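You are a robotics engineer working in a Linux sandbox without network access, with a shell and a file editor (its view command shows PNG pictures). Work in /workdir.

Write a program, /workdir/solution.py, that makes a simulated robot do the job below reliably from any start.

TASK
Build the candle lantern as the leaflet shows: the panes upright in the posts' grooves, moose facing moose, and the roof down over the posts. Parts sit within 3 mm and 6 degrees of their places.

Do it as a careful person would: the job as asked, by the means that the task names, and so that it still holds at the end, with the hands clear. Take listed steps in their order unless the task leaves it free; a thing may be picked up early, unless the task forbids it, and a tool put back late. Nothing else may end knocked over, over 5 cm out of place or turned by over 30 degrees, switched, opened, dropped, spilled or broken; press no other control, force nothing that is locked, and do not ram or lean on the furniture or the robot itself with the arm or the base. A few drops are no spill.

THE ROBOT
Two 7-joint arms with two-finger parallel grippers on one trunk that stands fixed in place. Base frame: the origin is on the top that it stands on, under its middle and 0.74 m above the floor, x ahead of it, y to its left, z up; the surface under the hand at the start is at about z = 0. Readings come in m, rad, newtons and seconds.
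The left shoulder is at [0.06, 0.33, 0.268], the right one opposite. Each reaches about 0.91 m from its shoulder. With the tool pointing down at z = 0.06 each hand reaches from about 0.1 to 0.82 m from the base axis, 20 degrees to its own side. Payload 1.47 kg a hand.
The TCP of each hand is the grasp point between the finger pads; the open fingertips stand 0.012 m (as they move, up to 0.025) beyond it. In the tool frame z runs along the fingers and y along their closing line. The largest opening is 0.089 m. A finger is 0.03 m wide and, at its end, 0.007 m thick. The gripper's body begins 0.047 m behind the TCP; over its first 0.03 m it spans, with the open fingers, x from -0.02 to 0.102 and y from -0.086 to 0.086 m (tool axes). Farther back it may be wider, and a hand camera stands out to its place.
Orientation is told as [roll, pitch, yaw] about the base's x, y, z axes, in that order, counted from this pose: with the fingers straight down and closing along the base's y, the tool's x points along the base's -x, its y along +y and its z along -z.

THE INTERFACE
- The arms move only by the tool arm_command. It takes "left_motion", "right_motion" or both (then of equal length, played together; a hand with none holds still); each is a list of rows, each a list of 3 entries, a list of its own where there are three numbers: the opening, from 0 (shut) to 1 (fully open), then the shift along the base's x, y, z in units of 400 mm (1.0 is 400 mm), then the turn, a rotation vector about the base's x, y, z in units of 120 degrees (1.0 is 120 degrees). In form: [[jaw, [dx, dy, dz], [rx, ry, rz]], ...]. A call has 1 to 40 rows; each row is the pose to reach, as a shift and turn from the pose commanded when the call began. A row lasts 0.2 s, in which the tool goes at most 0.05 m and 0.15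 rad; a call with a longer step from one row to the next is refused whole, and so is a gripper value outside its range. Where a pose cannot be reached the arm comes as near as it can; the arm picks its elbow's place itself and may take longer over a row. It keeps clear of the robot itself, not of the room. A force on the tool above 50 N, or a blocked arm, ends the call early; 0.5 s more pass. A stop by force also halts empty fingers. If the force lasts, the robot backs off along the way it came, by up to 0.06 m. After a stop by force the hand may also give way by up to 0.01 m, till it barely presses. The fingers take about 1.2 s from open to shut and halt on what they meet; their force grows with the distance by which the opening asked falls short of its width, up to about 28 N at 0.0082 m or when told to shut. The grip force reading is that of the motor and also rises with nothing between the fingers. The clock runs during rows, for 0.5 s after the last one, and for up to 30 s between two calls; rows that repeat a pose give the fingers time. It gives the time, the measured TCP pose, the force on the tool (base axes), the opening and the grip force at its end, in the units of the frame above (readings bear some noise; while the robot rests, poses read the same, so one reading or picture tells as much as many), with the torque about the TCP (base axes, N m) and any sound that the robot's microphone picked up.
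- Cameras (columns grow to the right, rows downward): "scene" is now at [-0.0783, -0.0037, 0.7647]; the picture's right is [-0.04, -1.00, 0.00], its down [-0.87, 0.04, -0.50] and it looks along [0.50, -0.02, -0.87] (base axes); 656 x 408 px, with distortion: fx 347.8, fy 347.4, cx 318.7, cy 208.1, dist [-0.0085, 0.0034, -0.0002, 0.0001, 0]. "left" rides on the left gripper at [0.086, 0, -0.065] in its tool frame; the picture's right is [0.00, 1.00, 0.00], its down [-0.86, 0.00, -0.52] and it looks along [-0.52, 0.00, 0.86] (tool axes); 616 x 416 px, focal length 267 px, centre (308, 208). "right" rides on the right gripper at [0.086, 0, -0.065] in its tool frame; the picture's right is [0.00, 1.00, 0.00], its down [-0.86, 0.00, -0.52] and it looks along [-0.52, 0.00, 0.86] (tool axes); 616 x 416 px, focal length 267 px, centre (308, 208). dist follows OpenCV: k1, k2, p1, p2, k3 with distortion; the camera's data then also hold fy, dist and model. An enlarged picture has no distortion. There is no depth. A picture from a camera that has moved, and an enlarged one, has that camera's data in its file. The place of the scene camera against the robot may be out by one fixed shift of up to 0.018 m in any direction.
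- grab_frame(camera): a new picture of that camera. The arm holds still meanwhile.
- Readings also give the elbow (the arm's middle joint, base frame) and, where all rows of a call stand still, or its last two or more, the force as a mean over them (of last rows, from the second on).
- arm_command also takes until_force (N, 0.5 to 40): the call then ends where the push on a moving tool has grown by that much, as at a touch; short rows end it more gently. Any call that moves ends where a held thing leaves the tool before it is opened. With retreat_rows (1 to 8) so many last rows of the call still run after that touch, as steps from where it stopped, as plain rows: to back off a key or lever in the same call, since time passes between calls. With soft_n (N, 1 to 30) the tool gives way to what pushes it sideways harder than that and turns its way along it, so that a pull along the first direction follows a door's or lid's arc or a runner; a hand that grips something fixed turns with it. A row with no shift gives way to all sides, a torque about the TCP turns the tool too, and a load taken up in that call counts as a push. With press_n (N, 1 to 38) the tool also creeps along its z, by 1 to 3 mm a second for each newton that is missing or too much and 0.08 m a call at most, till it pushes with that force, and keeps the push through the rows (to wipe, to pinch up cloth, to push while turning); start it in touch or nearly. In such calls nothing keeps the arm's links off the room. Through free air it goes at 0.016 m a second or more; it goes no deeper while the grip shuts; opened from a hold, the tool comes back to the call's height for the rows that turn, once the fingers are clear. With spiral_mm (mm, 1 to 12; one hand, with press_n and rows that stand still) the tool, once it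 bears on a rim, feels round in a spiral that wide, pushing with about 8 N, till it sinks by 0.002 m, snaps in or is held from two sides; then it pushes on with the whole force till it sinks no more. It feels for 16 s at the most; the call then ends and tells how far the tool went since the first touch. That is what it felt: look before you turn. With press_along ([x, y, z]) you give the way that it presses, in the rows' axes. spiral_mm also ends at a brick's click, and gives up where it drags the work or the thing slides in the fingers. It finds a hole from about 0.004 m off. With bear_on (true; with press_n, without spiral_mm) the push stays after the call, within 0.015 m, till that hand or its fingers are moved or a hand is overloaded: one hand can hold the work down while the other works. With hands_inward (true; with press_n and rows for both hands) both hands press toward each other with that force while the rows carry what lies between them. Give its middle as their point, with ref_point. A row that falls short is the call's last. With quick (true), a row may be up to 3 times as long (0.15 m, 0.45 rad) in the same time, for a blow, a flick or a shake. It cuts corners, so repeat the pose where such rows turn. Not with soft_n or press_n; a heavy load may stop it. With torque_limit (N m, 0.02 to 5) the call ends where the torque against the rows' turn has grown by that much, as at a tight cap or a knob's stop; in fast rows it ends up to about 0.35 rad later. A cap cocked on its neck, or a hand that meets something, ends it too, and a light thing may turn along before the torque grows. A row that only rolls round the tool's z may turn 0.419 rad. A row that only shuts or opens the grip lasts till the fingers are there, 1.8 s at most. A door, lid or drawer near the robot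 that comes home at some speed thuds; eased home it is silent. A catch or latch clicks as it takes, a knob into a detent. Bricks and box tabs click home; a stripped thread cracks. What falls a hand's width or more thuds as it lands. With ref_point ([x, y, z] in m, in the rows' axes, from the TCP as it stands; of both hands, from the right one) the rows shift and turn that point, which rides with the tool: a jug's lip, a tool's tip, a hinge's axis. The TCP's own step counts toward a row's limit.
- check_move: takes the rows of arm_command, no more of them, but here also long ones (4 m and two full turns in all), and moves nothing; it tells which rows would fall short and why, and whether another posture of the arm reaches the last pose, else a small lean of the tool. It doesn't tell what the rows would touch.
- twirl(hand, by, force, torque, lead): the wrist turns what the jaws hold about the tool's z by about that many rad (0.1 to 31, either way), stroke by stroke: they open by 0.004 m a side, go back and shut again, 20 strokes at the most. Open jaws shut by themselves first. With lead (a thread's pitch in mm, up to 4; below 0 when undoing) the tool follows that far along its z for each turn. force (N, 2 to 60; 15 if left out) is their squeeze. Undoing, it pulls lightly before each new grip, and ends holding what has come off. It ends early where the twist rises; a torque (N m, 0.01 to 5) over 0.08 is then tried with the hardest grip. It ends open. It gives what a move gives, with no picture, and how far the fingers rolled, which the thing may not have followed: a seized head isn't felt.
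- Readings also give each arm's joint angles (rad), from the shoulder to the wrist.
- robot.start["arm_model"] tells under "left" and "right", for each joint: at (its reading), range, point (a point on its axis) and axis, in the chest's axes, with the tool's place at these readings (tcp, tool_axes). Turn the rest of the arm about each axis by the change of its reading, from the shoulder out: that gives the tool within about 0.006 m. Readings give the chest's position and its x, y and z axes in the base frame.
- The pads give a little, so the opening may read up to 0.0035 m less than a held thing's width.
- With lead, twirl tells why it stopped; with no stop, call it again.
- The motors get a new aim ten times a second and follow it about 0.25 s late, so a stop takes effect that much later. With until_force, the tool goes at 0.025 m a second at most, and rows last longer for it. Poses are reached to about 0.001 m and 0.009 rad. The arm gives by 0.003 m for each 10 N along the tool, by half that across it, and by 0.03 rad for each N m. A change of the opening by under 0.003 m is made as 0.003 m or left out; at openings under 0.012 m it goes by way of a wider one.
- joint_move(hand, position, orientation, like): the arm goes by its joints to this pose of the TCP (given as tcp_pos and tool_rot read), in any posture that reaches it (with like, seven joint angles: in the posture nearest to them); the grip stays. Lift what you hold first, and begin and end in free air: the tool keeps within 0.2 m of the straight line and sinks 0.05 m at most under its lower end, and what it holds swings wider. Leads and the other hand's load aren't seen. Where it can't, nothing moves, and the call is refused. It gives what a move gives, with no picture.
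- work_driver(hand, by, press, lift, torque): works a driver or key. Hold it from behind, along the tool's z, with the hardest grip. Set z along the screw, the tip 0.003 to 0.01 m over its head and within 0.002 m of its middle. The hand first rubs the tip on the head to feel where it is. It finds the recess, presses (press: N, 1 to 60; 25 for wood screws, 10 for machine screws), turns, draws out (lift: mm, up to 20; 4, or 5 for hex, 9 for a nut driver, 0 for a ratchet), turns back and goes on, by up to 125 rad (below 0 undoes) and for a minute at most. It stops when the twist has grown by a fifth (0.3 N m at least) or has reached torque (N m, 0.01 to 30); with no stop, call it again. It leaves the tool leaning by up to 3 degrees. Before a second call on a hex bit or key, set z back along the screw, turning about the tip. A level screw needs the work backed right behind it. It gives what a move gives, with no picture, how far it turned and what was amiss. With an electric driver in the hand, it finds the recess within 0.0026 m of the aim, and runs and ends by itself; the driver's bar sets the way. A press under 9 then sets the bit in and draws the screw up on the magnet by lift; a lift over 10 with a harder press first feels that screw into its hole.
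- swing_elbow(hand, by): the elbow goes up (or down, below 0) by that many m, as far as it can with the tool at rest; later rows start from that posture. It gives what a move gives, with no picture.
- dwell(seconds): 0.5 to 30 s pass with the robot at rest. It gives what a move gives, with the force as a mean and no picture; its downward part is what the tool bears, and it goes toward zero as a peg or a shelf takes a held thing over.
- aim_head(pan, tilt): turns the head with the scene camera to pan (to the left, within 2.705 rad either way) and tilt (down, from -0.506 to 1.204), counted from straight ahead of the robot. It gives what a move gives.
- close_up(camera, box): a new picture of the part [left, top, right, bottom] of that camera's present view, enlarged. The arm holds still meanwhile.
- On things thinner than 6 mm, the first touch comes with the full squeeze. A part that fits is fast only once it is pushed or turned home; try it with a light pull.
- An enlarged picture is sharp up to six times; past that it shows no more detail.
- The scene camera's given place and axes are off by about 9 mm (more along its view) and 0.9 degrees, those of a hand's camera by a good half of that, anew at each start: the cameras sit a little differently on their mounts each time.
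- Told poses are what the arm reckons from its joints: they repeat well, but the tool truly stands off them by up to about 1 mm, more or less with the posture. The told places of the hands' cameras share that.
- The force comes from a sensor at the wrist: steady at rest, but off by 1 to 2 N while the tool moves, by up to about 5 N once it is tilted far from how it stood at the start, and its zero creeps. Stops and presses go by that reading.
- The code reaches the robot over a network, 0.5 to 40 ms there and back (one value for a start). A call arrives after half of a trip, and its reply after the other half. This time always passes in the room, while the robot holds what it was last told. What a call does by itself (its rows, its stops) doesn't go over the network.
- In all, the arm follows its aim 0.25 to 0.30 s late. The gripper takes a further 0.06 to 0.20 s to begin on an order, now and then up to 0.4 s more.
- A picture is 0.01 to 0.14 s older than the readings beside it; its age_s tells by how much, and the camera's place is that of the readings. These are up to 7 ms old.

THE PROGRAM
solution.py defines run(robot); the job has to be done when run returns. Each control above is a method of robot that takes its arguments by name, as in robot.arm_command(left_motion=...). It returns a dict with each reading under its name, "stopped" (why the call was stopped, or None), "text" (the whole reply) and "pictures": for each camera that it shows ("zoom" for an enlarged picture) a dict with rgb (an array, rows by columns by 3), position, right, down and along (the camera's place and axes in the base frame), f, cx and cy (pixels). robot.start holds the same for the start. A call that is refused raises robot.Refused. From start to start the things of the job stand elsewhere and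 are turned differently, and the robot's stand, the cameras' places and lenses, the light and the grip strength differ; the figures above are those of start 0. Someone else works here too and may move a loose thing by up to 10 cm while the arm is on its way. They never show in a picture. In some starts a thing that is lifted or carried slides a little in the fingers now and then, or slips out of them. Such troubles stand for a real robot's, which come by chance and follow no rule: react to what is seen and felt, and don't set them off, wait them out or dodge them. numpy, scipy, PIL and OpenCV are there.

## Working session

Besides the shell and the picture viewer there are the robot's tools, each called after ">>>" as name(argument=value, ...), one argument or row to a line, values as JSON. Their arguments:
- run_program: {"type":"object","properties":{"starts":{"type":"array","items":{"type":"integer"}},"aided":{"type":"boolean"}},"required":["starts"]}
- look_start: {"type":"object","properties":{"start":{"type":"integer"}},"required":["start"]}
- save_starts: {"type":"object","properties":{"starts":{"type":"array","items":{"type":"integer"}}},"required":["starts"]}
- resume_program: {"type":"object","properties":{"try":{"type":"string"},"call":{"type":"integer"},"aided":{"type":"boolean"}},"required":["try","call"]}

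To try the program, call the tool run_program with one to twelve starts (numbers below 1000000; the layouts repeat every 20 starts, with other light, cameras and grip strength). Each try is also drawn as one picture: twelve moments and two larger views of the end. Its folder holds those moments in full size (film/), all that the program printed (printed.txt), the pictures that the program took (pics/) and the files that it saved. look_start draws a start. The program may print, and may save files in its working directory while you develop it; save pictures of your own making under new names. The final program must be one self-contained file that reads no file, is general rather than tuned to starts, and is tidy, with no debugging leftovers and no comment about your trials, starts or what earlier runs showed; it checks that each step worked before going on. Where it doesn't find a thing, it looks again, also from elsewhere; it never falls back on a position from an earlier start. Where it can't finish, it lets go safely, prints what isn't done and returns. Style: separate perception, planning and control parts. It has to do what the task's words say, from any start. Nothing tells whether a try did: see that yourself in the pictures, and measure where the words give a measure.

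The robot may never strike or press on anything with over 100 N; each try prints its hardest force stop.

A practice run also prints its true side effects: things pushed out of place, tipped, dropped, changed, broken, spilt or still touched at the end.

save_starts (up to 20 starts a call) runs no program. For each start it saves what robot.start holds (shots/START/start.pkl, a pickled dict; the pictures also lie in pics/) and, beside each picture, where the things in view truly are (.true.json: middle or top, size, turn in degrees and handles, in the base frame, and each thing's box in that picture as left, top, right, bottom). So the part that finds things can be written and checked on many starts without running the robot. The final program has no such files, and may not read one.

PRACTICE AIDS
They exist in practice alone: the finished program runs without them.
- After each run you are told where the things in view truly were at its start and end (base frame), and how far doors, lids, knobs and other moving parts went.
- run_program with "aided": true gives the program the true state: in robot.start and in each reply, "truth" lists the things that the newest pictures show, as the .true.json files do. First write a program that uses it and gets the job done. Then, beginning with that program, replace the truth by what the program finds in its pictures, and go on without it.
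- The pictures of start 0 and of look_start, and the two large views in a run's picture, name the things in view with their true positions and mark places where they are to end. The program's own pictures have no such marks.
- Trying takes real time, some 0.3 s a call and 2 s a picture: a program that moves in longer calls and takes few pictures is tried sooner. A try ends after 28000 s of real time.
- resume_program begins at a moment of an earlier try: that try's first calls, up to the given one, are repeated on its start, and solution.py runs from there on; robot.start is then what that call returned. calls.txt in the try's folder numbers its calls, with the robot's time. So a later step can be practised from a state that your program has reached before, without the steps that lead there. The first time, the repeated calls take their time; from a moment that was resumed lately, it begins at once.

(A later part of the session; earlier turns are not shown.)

View /workdir/m1.png

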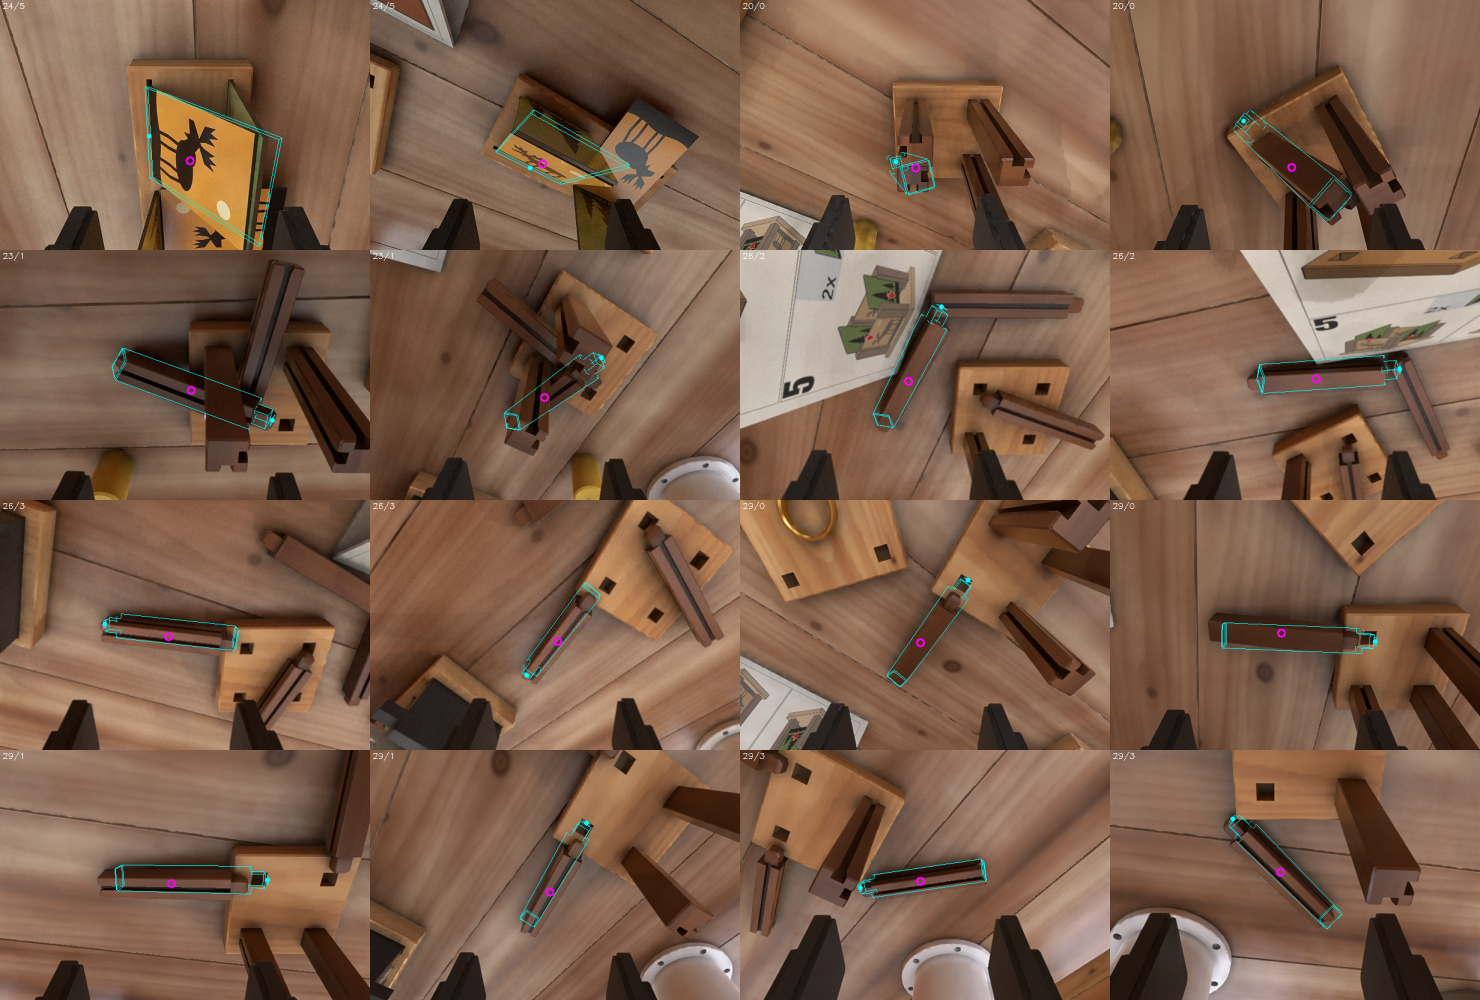

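```bash
cd /workdir; wc -l dev/p*.py; cat build.sh; cat dev/p1_geom.py dev/p2_shapes.py
```

```text
  131 dev/p1_geom.py
  314 dev/p2_shapes.py
  424 dev/p3_percept.py
  103 dev/p3a_hunt.py
  129 dev/p3b_bench.py
  236 dev/p4_plan.py
  188 dev/p5_control.py
  352 dev/p6_job.py
   82 dev/p9_debug.py
 1959 total
#!/bin/bash
cd /workdir/dev
cat p1_geom.py p2_shapes.py p3_percept.py p3a_hunt.py p3b_bench.py p4_plan.py p5_control.py p6_job.py > ../solution.py
[ "$1" = final ] || cat p9_debug.py >> ../solution.py
python3 -c "import ast;ast.parse(open('/workdir/solution.py').read())"
"""Builds the candle lantern: candle, four posts, two moose panes, two pine panes, roof.

The file has five parts: geometry, the shapes of the parts, perception, planning, control, and
last the job itself.  Lengths are in metres, angles in radians, poses are 4 x 4 matrices.
"""
import itertools
from dataclasses import dataclass, field
from functools import cached_property, lru_cache

import cv2
import numpy as np
from scipy import ndimage
from scipy.optimize import least_squares
from scipy.spatial import ConvexHull
from scipy.spatial.transform import Rotation

# ======================================================================================
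# Geometry
# ======================================================================================

MM = 0.001
QUARTER = np.pi / 2
UP = np.array([0.0, 0.0, 1.0])


def pose(position=(0, 0, 0), turn=(0, 0, 0)):
    """The pose with this position and this rotation vector."""
    T = np.eye(4)
    T[:3, :3] = Rotation.from_rotvec(turn).as_matrix()
    T[:3, 3] = position
    return T


def upright(x, y, z=0.0, yaw=0.0):
    return pose((x, y, z), (0, 0, yaw))


def inverse(T):
    out = np.eye(4)
    out[:3, :3] = T[:3, :3].T
    out[:3, 3] = -T[:3, :3].T @ T[:3, 3]
    return out


def apply(T, points):
    return np.asarray(points, float) @ T[:3, :3].T + T[:3, 3]


def shifted(T, shift):
    """The pose moved along the base's axes."""
    return pose(shift) @ T


def yaw_of(T):
    return np.arctan2(T[1, 0], T[0, 0])


def lean_of(T):
    return np.arccos(np.clip(T[2, 2], -1, 1))


def turn_between(A, B):
    """The rotation vector, in the base's axes, that takes A's axes to B's."""
    return Rotation.from_matrix(B[:3, :3] @ A[:3, :3].T).as_rotvec()


def distance(A, B):
    return np.linalg.norm(A[:3, 3] - B[:3, 3])


def blend(A, B, share):
    """The pose this share of the way from A to B."""
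    T = pose(turn=share * turn_between(A, B)) @ A
    T[:3, 3] = A[:3, 3] + share * (B[:3, 3] - A[:3, 3])
    return T


def at_height(T, z):
    return shifted(T, (0, 0, z - T[2, 3]))


def straightened(T):
    """The pose of a part that leans in its block, once it is set upright there."""
    return upright(*apply(T, (0, 0, 0.009))[:2], T[2, 3], yaw_of(T))


def wrap(angle, period=2 * np.pi):
    return (angle + period / 2) % period - period / 2


def unit(v):
    v = np.asarray(v, float)
    return v / np.maximum(np.linalg.norm(v, axis=-1, keepdims=True), 1e-12)


def quarter_turns():
    return [upright(0, 0, 0, k * QUARTER) for k in range(4)]


class Solid:
    """A convex body: the points p with normals @ p <= offsets."""

    def __init__(self, normals, offsets):
        self.normals, self.offsets = np.asarray(normals, float), np.asarray(offsets, float)

    @classmethod
    def box(cls, low, high):
        return cls(np.vstack([np.eye(3), -np.eye(3)]), np.r_[high, -np.asarray(low)])

    @classmethod
    def hull(cls, points):
        planes = np.unique(np.round(ConvexHull(points).equations, 7), axis=0)
        return cls(planes[:, :3], -planes[:, 3])

    def at(self, T):
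        normals = self.normals @ T[:3, :3].T
        return Solid(normals, self.offsets + normals @ T[:3, 3])

    def gap(self, points):
        """A lower bound of each point's distance from the body; below 0 inside."""
        return (points @ self.normals.T - self.offsets).max(axis=-1)

    def hides(self, eye, points, grown):
        """Which of the points lie behind the body, seen from the eye."""
        start = self.normals @ eye - self.offsets - grown
        rate = (points - eye) @ self.normals.T
        rate = np.where(np.abs(rate) < 1e-12, 1e-12, rate)
        crossing = -start / rate
        enter = np.where(rate < 0, crossing, 0).max(axis=1)
        leave = np.where(rate > 0, crossing, 1).min(axis=1)
        return enter < leave


# ======================================================================================
# The shapes of the parts.  Each has its origin in the middle of its foot, with z up.
# ======================================================================================

BASE_HALF, BASE_TOP = 0.064, 0.022
POST_SPACING = 0.046
POST_HALF, POST_LENGTH, TENON = 0.010, 0.129, 0.014
POST_TOP = BASE_TOP - TENON + POST_LENGTH
GROOVE_FLOOR = 0.005
PANE_HALF, PANE_THICKNESS, PANE_HEIGHT = 0.0405, 0.003, 0.112
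CANDLE_RADIUS, CANDLE_HEIGHT = 0.018, 0.060
CUP_TOP = 0.034
ROOF_HALF, ROOF_SKIRT, ROOF_RECESS = 0.0614, 0.0145, 0.012
RACK_TOP = 0.024


def square(half, z, depth=None, centre=(0, 0)):
    depth = half if depth is None else depth
    corners = [(half, depth), (-half, depth), (-half, -depth), (half, -depth)]
    return np.array([(centre[0] + x, centre[1] + y, z) for x, y in corners])


def circle(radius, z, count=24):
    angles = np.arange(count) * 2 * np.pi / count
    return np.stack([radius * np.cos(angles), radius * np.sin(angles), np.full(count, z)], axis=1)


def patch(half, z, depth=None, count=5):
    """Points spread over a level rectangle."""
    steps = np.linspace(-1, 1, count)
    return np.array([(half * i, (depth or half) * j, z) for i in steps for j in steps])


def fence(half, z, depth=None):
    """Points round a level rectangle."""
    corners = square(half, z, depth)
    return np.vstack([corners + s * (np.roll(corners, 1, 0) - corners) for s in (0, .25, .5, .75)])


def between(starts, ends):
    return np.stack([starts, ends], axis=1).astype(float)


def path(points):
    return between(points[:-1], points[1:])


def loop(points):
    return between(points, np.roll(points, -1, axis=0))


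def mantle(tones, ring, low, high, step=0.011):
    """Patches on the sides of a prism: the tones it may show, its middle, and its area as an outward vector."""
    def middles(length):
        count = max(1, round(length / step))
        return (np.arange(count) + 0.5) / count

    patches = []
    for corner, side in zip(ring, np.roll(ring, -1, axis=0) - ring):
        shares = list(itertools.product(middles(np.linalg.norm(side)), middles(high - low)))
        area = np.cross(side, UP) * (high - low) / len(shares)
        patches += [(tones, corner + along * side + (low + up * (high - low)) * UP, area) for along, up in shares]
    return patches


@dataclass(eq=False)
class Shape:
    """What a thing looks like and what room it takes."""
    name: str
    edges: np.ndarray                             # straight edges: (count, 2 ends, 3)
    solids: list
    columns: list = field(default_factory=list)   # rounded shafts: (ring at the foot, height of the top)
    colours: list = field(default_factory=list)   # (colour, weight, points that show it)
    period: float = 2 * np.pi                     # the turn about z after which it looks the same
    skin: list = field(default_factory=list)      # coloured patches, to find it by when it has fallen
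    sketch: np.ndarray = None                     # its main lines, to the same end
    telltale: np.ndarray = None                   # edges that tell one end from the other

    def outline(self, eye):
        """The edges, with the two sides of each shaft as seen from the eye."""
        lines = [self.edges]
        for ring, top in self.columns:
            rays = (ring - eye) @ (1, 1j, 0)
            angles = np.angle(rays / rays.mean())
            sides = ring[[angles.argmin(), angles.argmax()]]
            lines.append(between(sides, sides * (1, 1, 0) + top * UP))
        return np.concatenate(lines)

    @cached_property
    def skeleton(self):
        """Points along all the edges."""
        spacing = 0.008
        lines = np.concatenate([self.outline(eye) for eye in square(1.0, 0)[:2]])
        runs = [np.linspace(a, b, int(np.linalg.norm(b - a) / spacing) + 2) for a, b in lines]
        points = np.vstack(runs)
        return points[np.unique(np.round(points / spacing * 2), axis=0, return_index=True)[1]]

    @cached_property
    def radius(self):
        return np.linalg.norm(self.edges, axis=-1).max()

    @cached_property
    def middle(self):
        return self.edges[..., 2].max() / 2 * UP


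def joined(name, members, period=2 * np.pi):
    """One shape made of several upright ones, each with its pose."""
    return Shape(name,
                 np.concatenate([apply(T, shape.edges) for shape, T in members]),
                 [solid.at(T) for shape, T in members for solid in shape.solids],
                 columns=[(apply(T, ring), top + T[2, 3]) for shape, T in members for ring, top in shape.columns],
                 colours=[(colour, weight, apply(T, points)) for shape, T in members
                          for colour, weight, points in shape.colours],
                 period=period)


def slab(half, depth, top, chamfer=0.0014):
    """The edges and the body of a board with a chamfered top."""
    face = square(half - chamfer, top, depth - chamfer)
    rim, foot = square(half, top - chamfer, depth), square(half, 0, depth)
    return [loop(face), loop(rim), between(rim, foot)], Solid.hull(np.vstack([face, rim, foot]))


def base_shape():
    edges, board = slab(BASE_HALF, BASE_HALF, BASE_TOP)
    sockets = square(POST_SPACING, BASE_TOP)
    edges += [loop(square(0.0062, BASE_TOP, centre=socket)) for socket in sockets]
    edges += [loop(circle(0.0222, CUP_TOP)), loop(circle(0.0222, BASE_TOP))]
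    cup = Solid.hull(np.vstack([circle(0.0222, CUP_TOP), circle(0.0222, 0.01)]))
    colours = [("pale", 1.0, np.vstack([fence(0.057, BASE_TOP), fence(0.032, BASE_TOP)])),
               ("pale", -0.8, fence(0.083, BASE_TOP / 2)),
               ("dark", 0.5, sockets), ("orange", 0.4, circle(0.021, CUP_TOP, 8))]
    return Shape("base", np.concatenate(edges), [board, cup], colours=colours, period=QUARTER)


def candle_shape():
    face, rim = circle(0.016, CANDLE_HEIGHT), circle(CANDLE_RADIUS, CANDLE_HEIGHT - 0.002)
    foot = circle(CANDLE_RADIUS, 0.002)
    colours = [("yellow", 1.0, patch(0.009, CANDLE_HEIGHT, count=3)),
               ("yellow", 0.4, patch(0.006, CANDLE_HEIGHT / 2, count=3)),
               ("yellow", -0.8, circle(0.045, CANDLE_HEIGHT / 2, 12))]
    skin = mantle(("wax",), circle(CANDLE_RADIUS, 0, 12), 0, CANDLE_HEIGHT)
    for z, outward in ((0, -UP), (CANDLE_HEIGHT, UP)):
        skin += [(("wax",), point, outward * np.pi * CANDLE_RADIUS ** 2 / 8) for point in circle(0.012, z, 8)]
    wick = between(circle(0.0007, CANDLE_HEIGHT + 0.001, 4), circle(0.0007, CANDLE_HEIGHT + 0.006, 4))
    return Shape("candle", np.concatenate([loop(face), loop(rim), loop(foot)]),
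                 [Solid.hull(np.vstack([face, rim, foot]))],
                 [(circle(CANDLE_RADIUS, 0.002, 90), CANDLE_HEIGHT - 0.002)], colours, 0, skin,
                 np.concatenate([loop(circle(0.017, z, 10)) for z in (0.001, CANDLE_HEIGHT - 0.001)]), wick)


def groove_edges():
    """The edges of a groove in a post's +x face: its flared mouth and its two long rims."""
    mouth = [(0.009, 0.0035), (GROOVE_FLOOR, 0.0035), (GROOVE_FLOOR, -0.0035), (0.009, -0.0035)]
    rims = [[(POST_HALF, y, POST_LENGTH - 0.005), (POST_HALF, y, TENON + 0.002)]
            for y in (0.0021, -0.0021)]
    return np.concatenate([path(np.array([(x, y, POST_LENGTH) for x, y in mouth])), rims])


def post_shape(grooved):
    """A post with its grooves in the +x and +y faces, or one whose grooves are not yet known."""
    def ring(z):
        return np.vstack([apply(T, [(POST_HALF, -0.009, z), (POST_HALF, 0.009, z)])
                          for T in quarter_turns()])

    top, rim, shoulder = square(0.009, POST_LENGTH), ring(POST_LENGTH - MM), ring(TENON)
    neck, waist, tip = square(0.0059, TENON), square(0.0059, 0.003), square(0.0035, 0)
    edges = [between(neck, waist), loop(waist), loop(tip)]
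    for k, T in enumerate(quarter_turns()):
        has_groove = grooved and k < 2
        gap = 0.0035 if has_groove else 0
        for x, z, inner in ((0.009, POST_LENGTH, gap), (POST_HALF, POST_LENGTH - MM, gap), (POST_HALF, TENON, 0.006)):
            edges.append(apply(T, [[(x, sign * inner, z), (x, sign * 0.009, z)] for sign in (1, -1)]))
        if has_groove:
            edges.append(apply(T, groove_edges()))
    solids = [Solid.hull(np.vstack([top, rim, shoulder])), Solid.hull(np.vstack([neck, waist, tip]))]
    spine = np.array([(0, 0, z) for z in (0.035, 0.06, 0.09, 0.12)])
    skin = mantle(("walnut",), square(POST_HALF, 0), TENON, POST_LENGTH) + mantle(("walnut",), square(0.0059, 0), 0, TENON)
    ends = square(POST_HALF, TENON), square(POST_HALF, POST_LENGTH)
    sketch = np.concatenate([between(*ends), loop(ends[0]), loop(ends[1]), edges[0]])
    return Shape("post", np.concatenate(edges), solids, [(shoulder, POST_LENGTH - MM)], [("brown", 0.35, spine)],
                 2 * np.pi if grooved else QUARTER, skin, sketch, np.concatenate([edges[0], loop(shoulder)]))


def pane_shape(name, colour, tone=None, sunk=0.0):
    """A pane with its width along x, or what shows of one that is sunk into a slot."""
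    top, foot = (square(PANE_HALF, z, PANE_THICKNESS / 2) for z in (PANE_HEIGHT, sunk))
    sky = np.array([(x, 0, z) for x in (-0.034, -0.017, 0.017, 0.034) for z in (0.084, 0.104)])
    faces = np.array([(PANE_HALF, 0, 0), (-PANE_HALF, 0, 0)])
    bands = (((tone,), 0.088, PANE_HEIGHT), ((tone, "ink"), 0.014, 0.088), (("ink",), 0, 0.014))
    return Shape(name, np.concatenate([loop(top), loop(foot), between(top, foot)]),
                 [Solid.hull(np.vstack([top, foot]))], colours=[(colour, 0.35, sky)], period=np.pi,
                 skin=[patch for tones, low, high in bands for patch in mantle(tones, faces, low, high)],
                 sketch=np.concatenate([loop(np.vstack([faces, faces[::-1] + PANE_HEIGHT * UP])), [faces + 0.0145 * UP]]))


def pane_end_shape():
    """The long edges of a pane's -x end, which faces the camera when the pane is in the fingers."""
    sides = [[(-PANE_HALF, y, 0.012), (-PANE_HALF, y, PANE_HEIGHT - 0.012)] for y in (-0.0015, 0.0015)]
    return Shape("pane end", np.array(sides), [])


def roof_shape():
    foot, eaves, ridge = square(ROOF_HALF, 0), square(ROOF_HALF, ROOF_SKIRT), square(0.020, 0.0386)
    cap = circle(0.0187, 0.064)
    edges = [loop(foot), loop(eaves), between(foot, eaves), between(eaves, ridge), loop(cap)]
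    chimney = np.vstack([circle(0.016, 0.03), cap, [(0, 0, 0.070)]])
    colours = [("copper", 1.0, np.vstack([fence(0.052, 0.02), fence(0.03, 0.033)])),
               ("copper", -0.8, fence(0.080, 0.01))]
    return Shape("roof", np.concatenate(edges),
                 [Solid.hull(np.vstack([foot, eaves, ridge])), Solid.hull(chimney)],
                 colours=colours, period=QUARTER)


def rack_shape(name, half, depth, around, period):
    edges, board = slab(half, depth, RACK_TOP)
    colours = [("pale", 0.5, fence(half - 0.007, RACK_TOP, depth - 0.007)),
               ("pale", -0.4, fence(half + 0.018, RACK_TOP / 2, depth + 0.018))] + around
    return Shape(name, np.concatenate(edges), [board], colours=colours, period=period)


def block_shape(name, low, high):
    corners = np.array(list(itertools.product(*zip(low, high))))
    sides = [between(corners[::2], corners[1::2]), loop(corners[[1, 3, 7, 5]])]
    return Shape(name, np.concatenate(sides), [Solid.box(low, high)])


def leaflet_shape():
    """The leaflet on its stand, with its origin in the middle of its front foot, facing -x."""
    face = np.array([(0, 0.21, 0), (0, -0.21, 0), (0.132, -0.21, 0.265), (0.132, 0.21, 0.265)])
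    back = np.array([(0.2, 0.21, 0), (0.2, -0.21, 0)])
    across = np.linspace(-0.2, 0.2, 11)
    paper = [(0.004, y, 0.008) for y in across]
    paper += [(z / 2, y, z) for z in (0.03, 0.06) for y in (-0.203, 0.203)]
    beside = [(-0.010, y, 0) for y in across]
    beside += [(z / 2, y, z) for z in (0.008, 0.03, 0.06) for y in (-0.222, 0.222)]
    return Shape("leaflet", loop(face), [Solid.hull(np.vstack([face, back]))],
                 colours=[("white", 1.0, np.array(paper)), ("white", -1.0, np.array(beside))])


BASE, CANDLE, ROOF, LEAFLET = base_shape(), candle_shape(), roof_shape(), leaflet_shape()
POST, PLAIN_POST = post_shape(grooved=True), post_shape(grooved=False)
MOOSE, PINE = pane_shape("moose pane", "orange", "amber"), pane_shape("pine pane", "green", "leaf")
PANES = (MOOSE, PINE)
SLOTTED_PANE, PANE_END = pane_shape("pane", "print", sunk=0.0187), pane_end_shape()
POST_RACK = rack_shape("post block", 0.052, 0.052, [("brown", -0.8, fence(0.085, 0.06))], QUARTER)
PANE_RACK = rack_shape("pane block", 0.100, 0.046, [("print", -0.8, fence(0.115, 0.09, 0.09))], np.pi)
MAST = block_shape("mast", (-0.06, -0.03, 0), (0.03, 0.03, 0.7))
NEIGHBOUR = block_shape("next bench place", (0.1, 0.46, 0), (0.7, 0.8, 0.15))

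# Where the parts stand in their blocks at first.
POST_HOLES = [upright(x, y, RACK_TOP - TENON) for x, y, _ in square(0.030, 0)]
PANE_SLOTS = [upright(x, y, 0.006) for x, y, _ in square(0.050, 0, 0.028)]

# Where they are to end, on the base.  Each post turns its grooves toward its two neighbours.
CANDLE_SEAT = upright(0, 0, BASE_TOP)
POST_SEATS = [T @ upright(-POST_SPACING, -POST_SPACING, BASE_TOP - TENON) for T in quarter_turns()]
PANE_SEATS = [T @ upright(0, -POST_SPACING, BASE_TOP) for T in quarter_turns()]
ROOF_SEAT = upright(0, 0, POST_TOP - ROOF_RECESS)

# The hand's frame has its origin at the TCP.  With the fingers pointing down, its z is up, its y
# is their closing line, and the camera sits on the -x side.
FULL_OPENING = 0.0888
FINGER_REACH = 0.025
CAMERA_MOUNT = pose((-0.0864, 0, 0.065), (0, -np.radians(31.13), 0)) @ pose(turn=unit((1, 1, 0)) * np.pi)


def hand_bodies(opening):
    """The corners of the two fingers, the palm and the wrist."""
    bodies = []
    for side in (1, -1):
        tip = square(0.011, -FINGER_REACH, 0.004, (0, side * (opening / 2 + 0.004)))
        pad = square(0.016, 0.0, 0.007, (0, side * (opening / 2 + 0.007)))
        root = square(0.020, 0.047, 0.016, (0, side * (opening / 2 + 0.016)))
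        bodies.append(np.vstack([tip, pad, root]))
    bodies.append(np.vstack([square(0.061, z, 0.086, (-0.041, 0)) for z in (0.047, 0.077)]))
    bodies.append(np.vstack([square(0.085, z, 0.086, (-0.035, 0)) for z in (0.077, 0.25)]))
    return bodies


HAND = Shape("hand", np.zeros((0, 2, 3)), [])


@lru_cache(maxsize=None)
def hand_solids(opening):
    return [Solid.hull(body) for body in hand_bodies(opening)]


@dataclass(eq=False)
class Thing:
    """A thing on the bench.  Its place counts from what it stands in, or else from the robot."""
    shape: Shape
    place: np.ndarray
    holder: "Thing" = None

    @property
    def pose(self):
        return self.place if self.holder is None else self.holder.pose @ self.place

    @property
    def held(self):
        return self.holder is not None and self.holder.shape is HAND

    def put(self, T, holder=None):
        self.place, self.holder = T if holder is None else inverse(holder.pose) @ T, holder

    def solids(self):
        return [solid.at(self.pose) for solid in self.shape.solids]

    def points(self):
        return apply(self.pose, self.shape.skeleton)
```

```bash
cd /workdir; cat dev/p3_percept.py
```

```text
# ======================================================================================
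# Perception: things are spotted by their colours, then measured by their edges
# ======================================================================================

BENCH_LOW, BENCH_HIGH = np.array([0.0, -0.46]), np.array([0.64, 0.46])
DIRECTIONS = 8


@dataclass
class Camera:
    """A pinhole camera.  The axes of its pose are the picture's right, down and along."""
    pose: np.ndarray
    f: float
    centre: np.ndarray
    size: np.ndarray

    @classmethod
    def of_picture(cls, picture):
        axes = np.array([picture["right"], picture["down"], picture["along"]]).T
        T = pose(picture["position"], Rotation.from_matrix(axes).as_rotvec())
        return cls(T, picture["f"], np.array([picture["cx"], picture["cy"]]) - 0.5,
                   np.array(picture["rgb"].shape[1::-1]))

    def at(self, T):
        return Camera(T, self.f, self.centre, self.size)

    @property
    def eye(self):
        return self.pose[:3, 3]

    def pixels(self, points):
        return self.flatten(apply(inverse(self.pose), points))

    def flatten(self, local):
        return self.centre + self.f * local[..., :2] / np.maximum(local[..., 2:], 0.005)

    def shows(self, pixels, border=0):
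        return ((pixels >= border) & (pixels <= self.size - 1 - border)).all(axis=-1)

    def box_round(self, points):
        """The box, of the picture's proportions, that holds these points."""
        pixels = np.clip(self.pixels(points) + 0.5, 0, self.size)
        low, high = pixels.min(axis=0), pixels.max(axis=0)
        half = self.size / 2 * np.clip(((high - low) / self.size).max(), 1 / 6, 1)
        middle = np.clip((low + high) / 2, half, self.size - half)
        return np.r_[np.maximum(middle - half, 0), np.minimum(middle + half, self.size)].tolist()


def ramp(values, zero, one):
    return np.clip((values - zero) / (one - zero), 0, 1)


def read_at(image, pixels):
    """The image's values at these pixels (rows, columns, 2); 0 outside."""
    pixels = np.clip(pixels, -9, 9999).astype(np.float32)
    return cv2.remap(image, pixels[..., 0], pixels[..., 1], cv2.INTER_LINEAR)


class View:
    """A picture with its camera, and the pose of the hand that carried the camera."""

    def __init__(self, rgb, camera, hand=None, opening=0.0):
        self.rgb, self.camera, self.hand = rgb.astype(np.float32), camera, hand
        self.opening = opening
        self.fingers = [] if hand is None else [solid.at(hand) for solid in hand_solids(opening)[:2]]
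        self.widened = {}

    @cached_property
    def colours(self):
        """How much each pixel has of each colour, with the bench top as the white balance."""
        logs = np.log(cv2.GaussianBlur(self.rgb, (0, 0), 0.8) + 4)
        red, warm = logs[..., 0] - logs[..., 1], logs[..., 1] - logs[..., 2]
        light = logs[..., :2].mean(axis=-1)
        bench = self.camera.pixels(patch(0.24, 0, 0.4, count=80) + (0.28, 0, 0))
        bench = bench[self.camera.shows(bench)].astype(int)
        at = (bench[:, 1], bench[:, 0]) if len(bench) > 50 else ...
        red, warm = red - np.median(red[at]) + 0.30, warm - np.median(warm[at]) + 0.27
        light = light - np.median(light[at])
        maps = {
            "yellow": ramp(warm, 0.6, 0.85) * ramp(red, 0.33, 0.25) * ramp(red, 0.0, 0.07),
            "orange": ramp(warm, 0.62, 0.8) * ramp(red, 0.27, 0.35) * ramp(red - warm, -0.15, -0.3),
            "green": ramp(red, 0.14, 0.04) * ramp(warm, 0.2, 0.32),
            "copper": (ramp(red, 0.39, 0.48) * ramp(red - warm, -0.4, -0.25)
                       * ramp(light, -0.75, -0.5)),
            "dark": ramp(light, -0.25, -0.6),
            "brown": ramp(light, -0.15, -0.45) * ramp(red, 0.32, 0.42),
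            "pale": (ramp(warm, 0.33, 0.43) * ramp(warm, 0.85, 0.7) * ramp(red, 0.45, 0.38)
                     * ramp(red, 0.15, 0.22) * ramp(light, -0.35, -0.1)),
            "white": ramp(np.abs(red) + np.abs(warm), 0.32, 0.2) * ramp(light, -0.1, 0.1),
            "wax": ramp(warm - red, 0.33, 0.45) * ramp(red, 0.42, 0.34) * ramp(red, 0.0, 0.1),
            "amber": ramp(warm, 0.33, 0.7) * ramp(red, 0.18, 0.28) * ramp(warm - red, 0.0, 0.15),
            "leaf": np.maximum(ramp(warm - red, 0.25, 0.4) * ramp(red, 0.32, 0.24), ramp(red, 0.14, 0.04) * ramp(warm, 0.1, 0.2)),
            "ink": np.maximum(ramp(light, -0.4, -0.7), ramp(red + warm, 0.4, 0.25) * ramp(light, 0.1, -0.1)),
            "walnut": ramp(light, -0.05, -0.5) * ramp(red, 0.05, 0.2),
        }
        maps["print"] = np.maximum(maps["orange"], maps["green"])
        maps["redness"] = red
        return {name: values.astype(np.float32) for name, values in maps.items()}

    def covered_by(self, things, margin):
        """1 for the pixels in or near the outlines of these things and of the fingers, else 0."""
        covered, bodies = np.zeros(self.rgb.shape[:2], np.float32), [thing.points() for thing in things]
        if self.hand is not None:
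            bodies += [apply(self.hand, body) for body in hand_bodies(self.opening)[:2]]
        for body in bodies:
            ahead = body[apply(inverse(self.camera.pose), body)[:, 2] > 0.02]
            if len(ahead):
                cv2.fillConvexPoly(covered, cv2.convexHull(self.camera.pixels(ahead).astype(np.int32)), 1)
        return cv2.dilate(covered, np.ones((2 * int(margin) + 1,) * 2))

    @cached_property
    def edge_maps(self):
        """For each direction, how surely an edge that faces that way runs through each pixel."""
        logs = cv2.GaussianBlur(np.log(self.rgb + 12), (0, 0), 1.0)
        across, down = (cv2.Sobel(logs, -1, *order) / 8 for order in ((1, 0), (0, 1)))
        xx, yy, xy = ((a * b).sum(axis=-1) for a, b in ((across,) * 2, (down,) * 2, (across, down)))
        faint = max(0.015, 3 * np.sqrt(np.median(xx + yy)))
        maps = []
        for twice in np.arange(DIRECTIONS) * 2 * np.pi / DIRECTIONS:
            strength = np.sqrt(np.maximum((xx - yy) * np.cos(twice) + 2 * xy * np.sin(twice), 0))
            maps.append((strength / (strength + faint)).astype(np.float32))
        return maps

    def edges_within(self, reach):
        """The edge maps, with each edge spread this many pixels to its sides."""
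        reach = int(round(reach))
        if reach not in self.widened:
            disc = cv2.getStructuringElement(cv2.MORPH_ELLIPSE, (2 * reach + 1,) * 2)
            self.widened[reach] = np.array([cv2.GaussianBlur(cv2.dilate(m, disc), (0, 0), 0.5 + reach / 2)
                                            for m in self.edge_maps])
        return self.widened[reach]

    def nearest_edges(self, pixels, normals, reach):
        """How far along its normal each pixel is from an edge, and whether there is one."""
        steps = np.arange(-reach - 3, reach + 3.01, 0.5)
        tangents = normals[:, ::-1] * (1, -1)
        line = pixels[:, None] + steps[:, None] * normals[:, None]
        profile = np.mean([read_at(self.rgb, line + k * tangents[:, None]) for k in range(-3, 4)], axis=0)
        profile /= profile.mean(axis=1, keepdims=True) + 12
        slope = 2 * np.linalg.norm(ndimage.gaussian_filter1d(profile, 1.6, axis=1, order=1), axis=2)
        before, here, after = slope[:, :-2], slope[:, 1:-1], slope[:, 2:]
        steps = steps[1:-1]
        faint = max(0.012, 2.5 * np.percentile(slope, 25))
        peaks = (here > before) & (here >= after) & (here > faint) & (np.abs(steps) <= reach)
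        best = np.argmax(peaks * here * np.exp(-(steps / reach) ** 2), axis=1)
        before, here, after, found = (a[np.arange(len(best)), best] for a in (before, here, after, peaks))
        fraction = 0.5 * (before - after) / np.minimum(before - 2 * here + after, -1e-9)
        return steps[best] + 0.5 * np.clip(fraction, -0.5, 0.5), found


def spot(view, shape, low, high, yaws=None, count=4):
    """The likeliest places of an upright shape within a part of the bench, by colour."""
    cell = 0.003
    if yaws is None:
        yaws = np.arange(0, shape.period, 0.08) if shape.period else [0.0]
    rim = int(max(np.hypot(*points[:, :2].T).max() for _, _, points in shape.colours) / cell) + 2
    nx, ny = ((np.asarray(high) - low) / cell).astype(int) + 1
    xs, ys = np.meshgrid(low[0] + cell * np.arange(-rim, nx + rim),
                         low[1] + cell * np.arange(-rim, ny + rim), indexing="ij")
    layers = {}
    scores = np.zeros((len(yaws), nx, ny), np.float32)
    for colour, weight, points in shape.colours:
        for point in points:
            key = colour, round(point[2], 3)
            if key not in layers:
                plane = np.stack([xs, ys, np.full_like(xs, point[2])], axis=-1)
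                layers[key] = read_at(view.colours[colour], view.camera.pixels(plane))
            turned = complex(*point[:2]) * np.exp(1j * np.asarray(yaws)) / cell
            for score, i, j in zip(scores, rim + np.rint(turned.real).astype(int),
                                   rim + np.rint(turned.imag).astype(int)):
                score += weight / len(points) * layers[key][i:i + nx, j:j + ny]
    best = scores.max(axis=0) / sum(weight for _, weight, _ in shape.colours if weight > 0)
    places = []
    for _ in range(count):
        i, j = np.unravel_index(best.argmax(), best.shape)
        yaw = yaws[scores[:, i, j].argmax()]
        places.append((float(best[i, j]), upright(low[0] + cell * i, low[1] + cell * j, 0, yaw)))
        best[max(0, i - 8):i + 9, max(0, j - 8):j + 9] = -9
    return places


def visible_edges(camera, shape, T, blockers, most=320):
    """Points on the shape's edges that the camera sees, in its own frame, with their normals in
    the picture."""
    eye = apply(inverse(T), camera.eye)
    lines = shape.outline(eye)
    ends = camera.pixels(apply(T, lines))
    lengths = np.minimum(np.linalg.norm(ends[:, 1] - ends[:, 0], axis=1), 900)
    counts = np.where(lengths > 2.5, np.ceil(lengths / 7), 0).astype(int)
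    which = np.repeat(np.arange(len(lines)), counts)
    share = (np.arange(len(which)) - np.repeat(np.cumsum(counts) - counts, counts) + 0.5) / counts[which]
    points = lines[which, 0] + share[:, None] * (lines[which, 1] - lines[which, 0])
    normals = unit(ends[which, 1] - ends[which, 0])[:, ::-1] * (1, -1)
    seen = camera.shows(camera.pixels(apply(T, points)), border=7)
    for solid in shape.solids:
        seen[seen] = ~solid.hides(eye, points[seen], -0.00005)
    for solid in blockers:
        seen[seen] = ~solid.hides(camera.eye, apply(T, points[seen]), 0.0005)
    kept = np.flatnonzero(seen)
    if len(kept) > most:
        kept = kept[np.linspace(0, len(kept) - 1, most).astype(int)]
    return points[kept], normals[kept]


@dataclass
class Fit:
    pose: np.ndarray
    support: float   # the share of the visible edges that were found where the pose puts them


class EdgeFit:
    """Lays a shape's edges on those of a picture.

    The pose may differ from the guess by `spread`: three shifts and three turns in the axes of
    `frame`, which is the guess itself unless given.
    """

    def __init__(self, view, shape, guess, spread, blockers=(), frame=None):
        self.view, self.shape, self.blockers = view, shape, blockers
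        self.spread = np.asarray(spread, float)
        self.free = np.flatnonzero(self.spread)
        self.frame = guess if frame is None else frame
        self.inner = inverse(self.frame) @ guess

    def pose_at(self, x):
        return self.frame @ pose(x[:3], x[3:]) @ self.inner

    def edges_at(self, x, most=320):
        return visible_edges(self.view.camera, self.shape, self.pose_at(x), self.blockers, most)

    @cached_property
    def expected(self):
        """How many edge points are in sight at the guess."""
        return len(self.edges_at(np.zeros(6))[0])

    def pixels_at(self, trials, points):
        """The points' pixels under each of many trial poses."""
        to_camera = inverse(self.view.camera.pose) @ self.frame
        turns = to_camera[:3, :3] @ Rotation.from_rotvec(trials[:, 3:]).as_matrix()
        local = apply(self.inner, points) @ turns.transpose(0, 2, 1)
        return self.view.camera.flatten(local + apply(to_camera, trials[:, :3])[:, None])

    def slopes_at(self, x, points, normals):
        """The points' pixels, and how fast each free number moves them along their normals."""
        pixels = self.pixels_at(x + np.vstack([np.zeros(6), 1e-5 * np.eye(6)[self.free]]), points)
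        return pixels[0], ((pixels[1:] - pixels[0]) * normals).sum(axis=-1).T / 1e-5

    def shares(self, slopes):
        """Each point's say in the fit.  A few short edges may be all that fix the pose one way."""
        moves = slopes * self.spread[self.free]
        leverage = (moves @ np.linalg.inv(moves.T @ moves + len(moves) * np.eye(len(self.free))) * moves).sum(axis=1)
        return 0.4 / len(moves) + 0.6 * leverage / leverage.sum()

    def scores(self, trials, points, normals, reach, shares=None):
        maps = self.view.edges_within(reach)
        facing = np.rint(np.arctan2(normals[:, 1], normals[:, 0]) / np.pi * DIRECTIONS).astype(int)
        out = []
        for batch in np.array_split(trials, len(trials) // 2000 + 1):
            pixels = np.rint(self.pixels_at(batch, points)).astype(int)
            inside = np.clip(pixels, 0, self.view.camera.size - 1)
            strength = maps[facing % DIRECTIONS, inside[..., 1], inside[..., 0]]
            out.append(np.average(np.where((inside == pixels).all(axis=-1), strength, 0.3), 1, shares))
        return np.concatenate(out)

    def search(self):
        """The few best poses of a grid over the spread, followed into ever finer grids."""
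        points, normals = self.edges_at(np.zeros(6), most=150)
        if len(points) < 8:
            return []
        per_pixel = np.zeros(6)
        slopes = self.slopes_at(np.zeros(6), points, normals)[1]
        per_pixel[self.free] = 1 / np.maximum(np.percentile(np.abs(slopes), 97, axis=0), 1e-6)
        extent = self.spread / np.maximum(per_pixel, 1e-12)
        pitch = 3.0
        while np.prod(2 * np.floor(extent / pitch + 0.5) + 1) > 16000:
            pitch *= 1.15
        axes = [np.arange(-n, n + 1) for n in np.floor(extent / pitch + 0.5)]
        trials = np.array(list(itertools.product(*axes))) * pitch * per_pixel
        while True:
            order = np.argsort(-self.scores(trials, points, normals, pitch / 2, self.shares(slopes)))
            leaders = trials[order[:1]]
            for trial in trials[order[1:400]]:
                apart = np.abs(leaders - trial)[:, self.free] / per_pixel[self.free]
                if len(leaders) < 10 and apart.max(axis=1).min() > 1.2 * max(pitch, 3):
                    leaders = np.vstack([leaders, trial])
            if pitch < 2:
                return leaders[:4]
            pitch /= 2
            around = np.array(list(itertools.product(*[(-1, 0, 1) if e > pitch else (0,) for e in extent])))
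            trials = (leaders[:, None] + around * pitch * per_pixel).reshape(-1, 6)

    def refine(self, x):
        """Least squares on the distances to the nearest edges, held loosely to the guess."""
        x, prior = x.copy(), 2 / self.spread[self.free]
        for reach in (3.0, 2.0, 1.5):
            points, normals = self.edges_at(x)
            if len(points) < 8:
                return Fit(self.pose_at(x), 0.0)
            pixels, slopes = self.slopes_at(x, points, normals)
            offsets, found = self.view.nearest_edges(pixels, normals, reach)
            step = np.zeros(len(self.free))
            for _ in range(5):
                weights = found / (1 + ((offsets - slopes @ step) / (0.35 * reach)) ** 2) / 2
                step = np.linalg.solve(slopes.T @ (weights[:, None] * slopes) + np.diag(prior ** 2),
                                       slopes.T @ (weights * offsets) - prior ** 2 * x[self.free])
            x[self.free] += step
        agreeing = self.shares(slopes) @ (found & (np.abs(offsets - slopes @ step) < 1.2))
        return Fit(self.pose_at(x), agreeing * min(1.0, len(points) / (0.9 * self.expected)))

    def best(self):
        fits = [self.refine(x) for x in self.search()] or [Fit(self.pose_at(np.zeros(6)), 0.0)]
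        return max(fits, key=lambda fit: fit.support)


def on_bench(shift, turn):
    """The spread of a thing that stands upright at a known height."""
    return shift, shift, 0, 0, 0, turn


def line_of_sight(camera, point):
    """A frame at the point whose z points at the camera and whose x points right in the picture."""
    z = unit(camera.eye - point)
    x = unit(np.cross(z, np.cross(camera.pose[:3, 0], z)))
    T = pose(point)
    T[:3, :3] = np.array([x, np.cross(z, x), z]).T
    return T


def base_in_camera(view, guess, shift, depth, blockers):
    """The base's pose in the camera's frame, fitted without trust in the camera's place."""
    frame = line_of_sight(view.camera, apply(guess, (0, 0, BASE_TOP)))
    fit = EdgeFit(view, BASE, guess, (shift, shift, depth, 0.03, 0.03, 0.06), blockers, frame).best()
    return Fit(inverse(view.camera.pose) @ fit.pose, fit.support)


def groove_turn(view, T, blockers):
    """The pose of a post turned so that its grooves face +x and +y, and how clear that is."""
    groove = Shape("groove", groove_edges()[:3], PLAIN_POST.solids)
    strengths = []
    for turn in quarter_turns():
        fit = EdgeFit(view, groove, T @ turn, np.zeros(6), blockers)
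        points, normals = fit.edges_at(np.zeros(6))
        strengths.append(fit.scores(np.zeros((1, 6)), points, normals, 1)[0] if len(points) else np.nan)
    pairs = np.array(strengths) + np.roll(strengths, -1)
    if np.isnan(pairs).any():
        return T, 0.0
    order = np.argsort(-pairs)
    return T @ quarter_turns()[order[0]], float(pairs[order[0]] - pairs[order[1]])


def felt_pane(guess, touches):
    """The pose of a pane whose foot touched at these two points, all in the hand's frame, and
    whether it was level."""
    first, second = apply(inverse(guess), touches)
    swing = np.arctan((first[2] - second[2]) / (second[0] - first[0]))
    level = abs(swing) < 0.025
    pinch = pose(apply(inverse(guess), (0, 0, -0.015)))
    swung = guess if level else guess @ pinch @ pose(turn=(0, swing, 0)) @ inverse(pinch)
    return swung @ pose((0, 0, apply(inverse(swung), touches)[:, 2].mean())), level


def held_pane(view, guess):
    """The pose of a pane in the fingers, whose foot has been felt.  The camera sees only its end, a
    plain strip.  The strip's sides tell the pane's plane, its lower corner the pane's place in it."""
    fit = EdgeFit(view, PANE_END, guess, (0, 0.0015, 0, 0.012, 0, 0.02), view.fingers, view.hand).best()
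    heights = np.arange(0.55 * PANE_HEIGHT, -0.05, -0.0001)
    lines = apply(fit.pose, [[(-PANE_HALF, y, z) for z in heights] for y in (-0.0007, 0, 0.0007)])
    pixels = view.camera.pixels(lines)
    run = np.cumsum(np.r_[0, np.linalg.norm(np.diff(pixels[1], axis=0), axis=1)])
    even = np.searchsorted(run, np.arange(0, run[-1], 0.5))
    even = even[view.camera.shows(pixels[1, even], border=1)]
    profile = np.log(read_at(cv2.GaussianBlur(view.rgb, (0, 0), 0.7), pixels[:, even]).mean(axis=0) + 12)
    change = 2 * np.linalg.norm(ndimage.gaussian_filter1d(profile, 2.5, axis=0, order=1), axis=1)
    before = np.maximum.accumulate(np.r_[[0.006] * 12, change[:-12]])
    end = heights[even[np.argmax(np.minimum(change, 0.1) + 0.01 * change - 2 * before)]]
    eye = apply(inverse(fit.pose), view.camera.eye)
    shift = end * (eye[0] + PANE_HALF) / (end - eye[2])
    return Fit(fit.pose @ pose((shift, 0, 0)), fit.support if abs(shift) < 0.008 else 0.0)


def held_part(view, shape, guess):
    """The pose of a part in the fingers, where it may have slid."""
    if shape in PANES:
        return held_pane(view, guess)
    frame = upright(*view.hand[:3, 3], yaw_of(view.hand))
    as_gripped = EdgeFit(view, shape, guess, (0.002, 0.0015, 0.002, 0.012, 0.012, 0.02), view.fingers, frame).best()
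    slid = EdgeFit(view, shape, shifted(guess, (0, 0, -0.013)), (0.006, 0.0015, 0.022, 0.012, 0.1, 0.02),
                   view.fingers, frame).best()
    return slid if slid.support > as_gripped.support + 0.06 else as_gripped


def mooseness(view, T):
    """Above 0 where the pane's sky is the moose pane's orange, below 0 where it is green."""
    sky = view.camera.pixels(apply(T, SLOTTED_PANE.colours[0][2]))
    return float(np.median(read_at(view.colours["redness"], sky[None]))) - 0.28


def calibrate_mount(sightings, mount):
    """The camera's pose on the hand that best explains the base as seen from several hand poses.

    Each sighting is the hand's pose and the base's pose in the camera's frame.  Returns the mount,
    the base's pose, and how far each sighting disagrees.
    """
    marks = np.vstack([square(POST_SPACING, BASE_TOP), square(BASE_HALF, BASE_TOP)])
    first = sightings[0][0] @ mount @ sightings[0][1]

    def unpack(x):
        return mount @ pose(x[:3], x[3:6]), upright(*(first[:2, 3] + x[6:8]), 0, yaw_of(first) + x[8])

    def errors(x):
        camera, base = unpack(x)
        out = []
        for hand, seen in sightings:
            expected, measured = apply(inverse(hand @ camera) @ base, marks), apply(seen, marks)
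            out.append((unit(expected) - unit(measured)) * np.linalg.norm(measured, axis=1, keepdims=True))
        return np.array(out)

    def residuals(x):
        return np.r_[errors(x).ravel() / (0.5 * MM), x[:3] / (6 * MM), x[3:6] / 0.012]

    x = least_squares(residuals, np.zeros(9), x_scale=0.001, loss="soft_l1").x
    return *unpack(x), np.linalg.norm(errors(x), axis=2).mean(axis=1)
```

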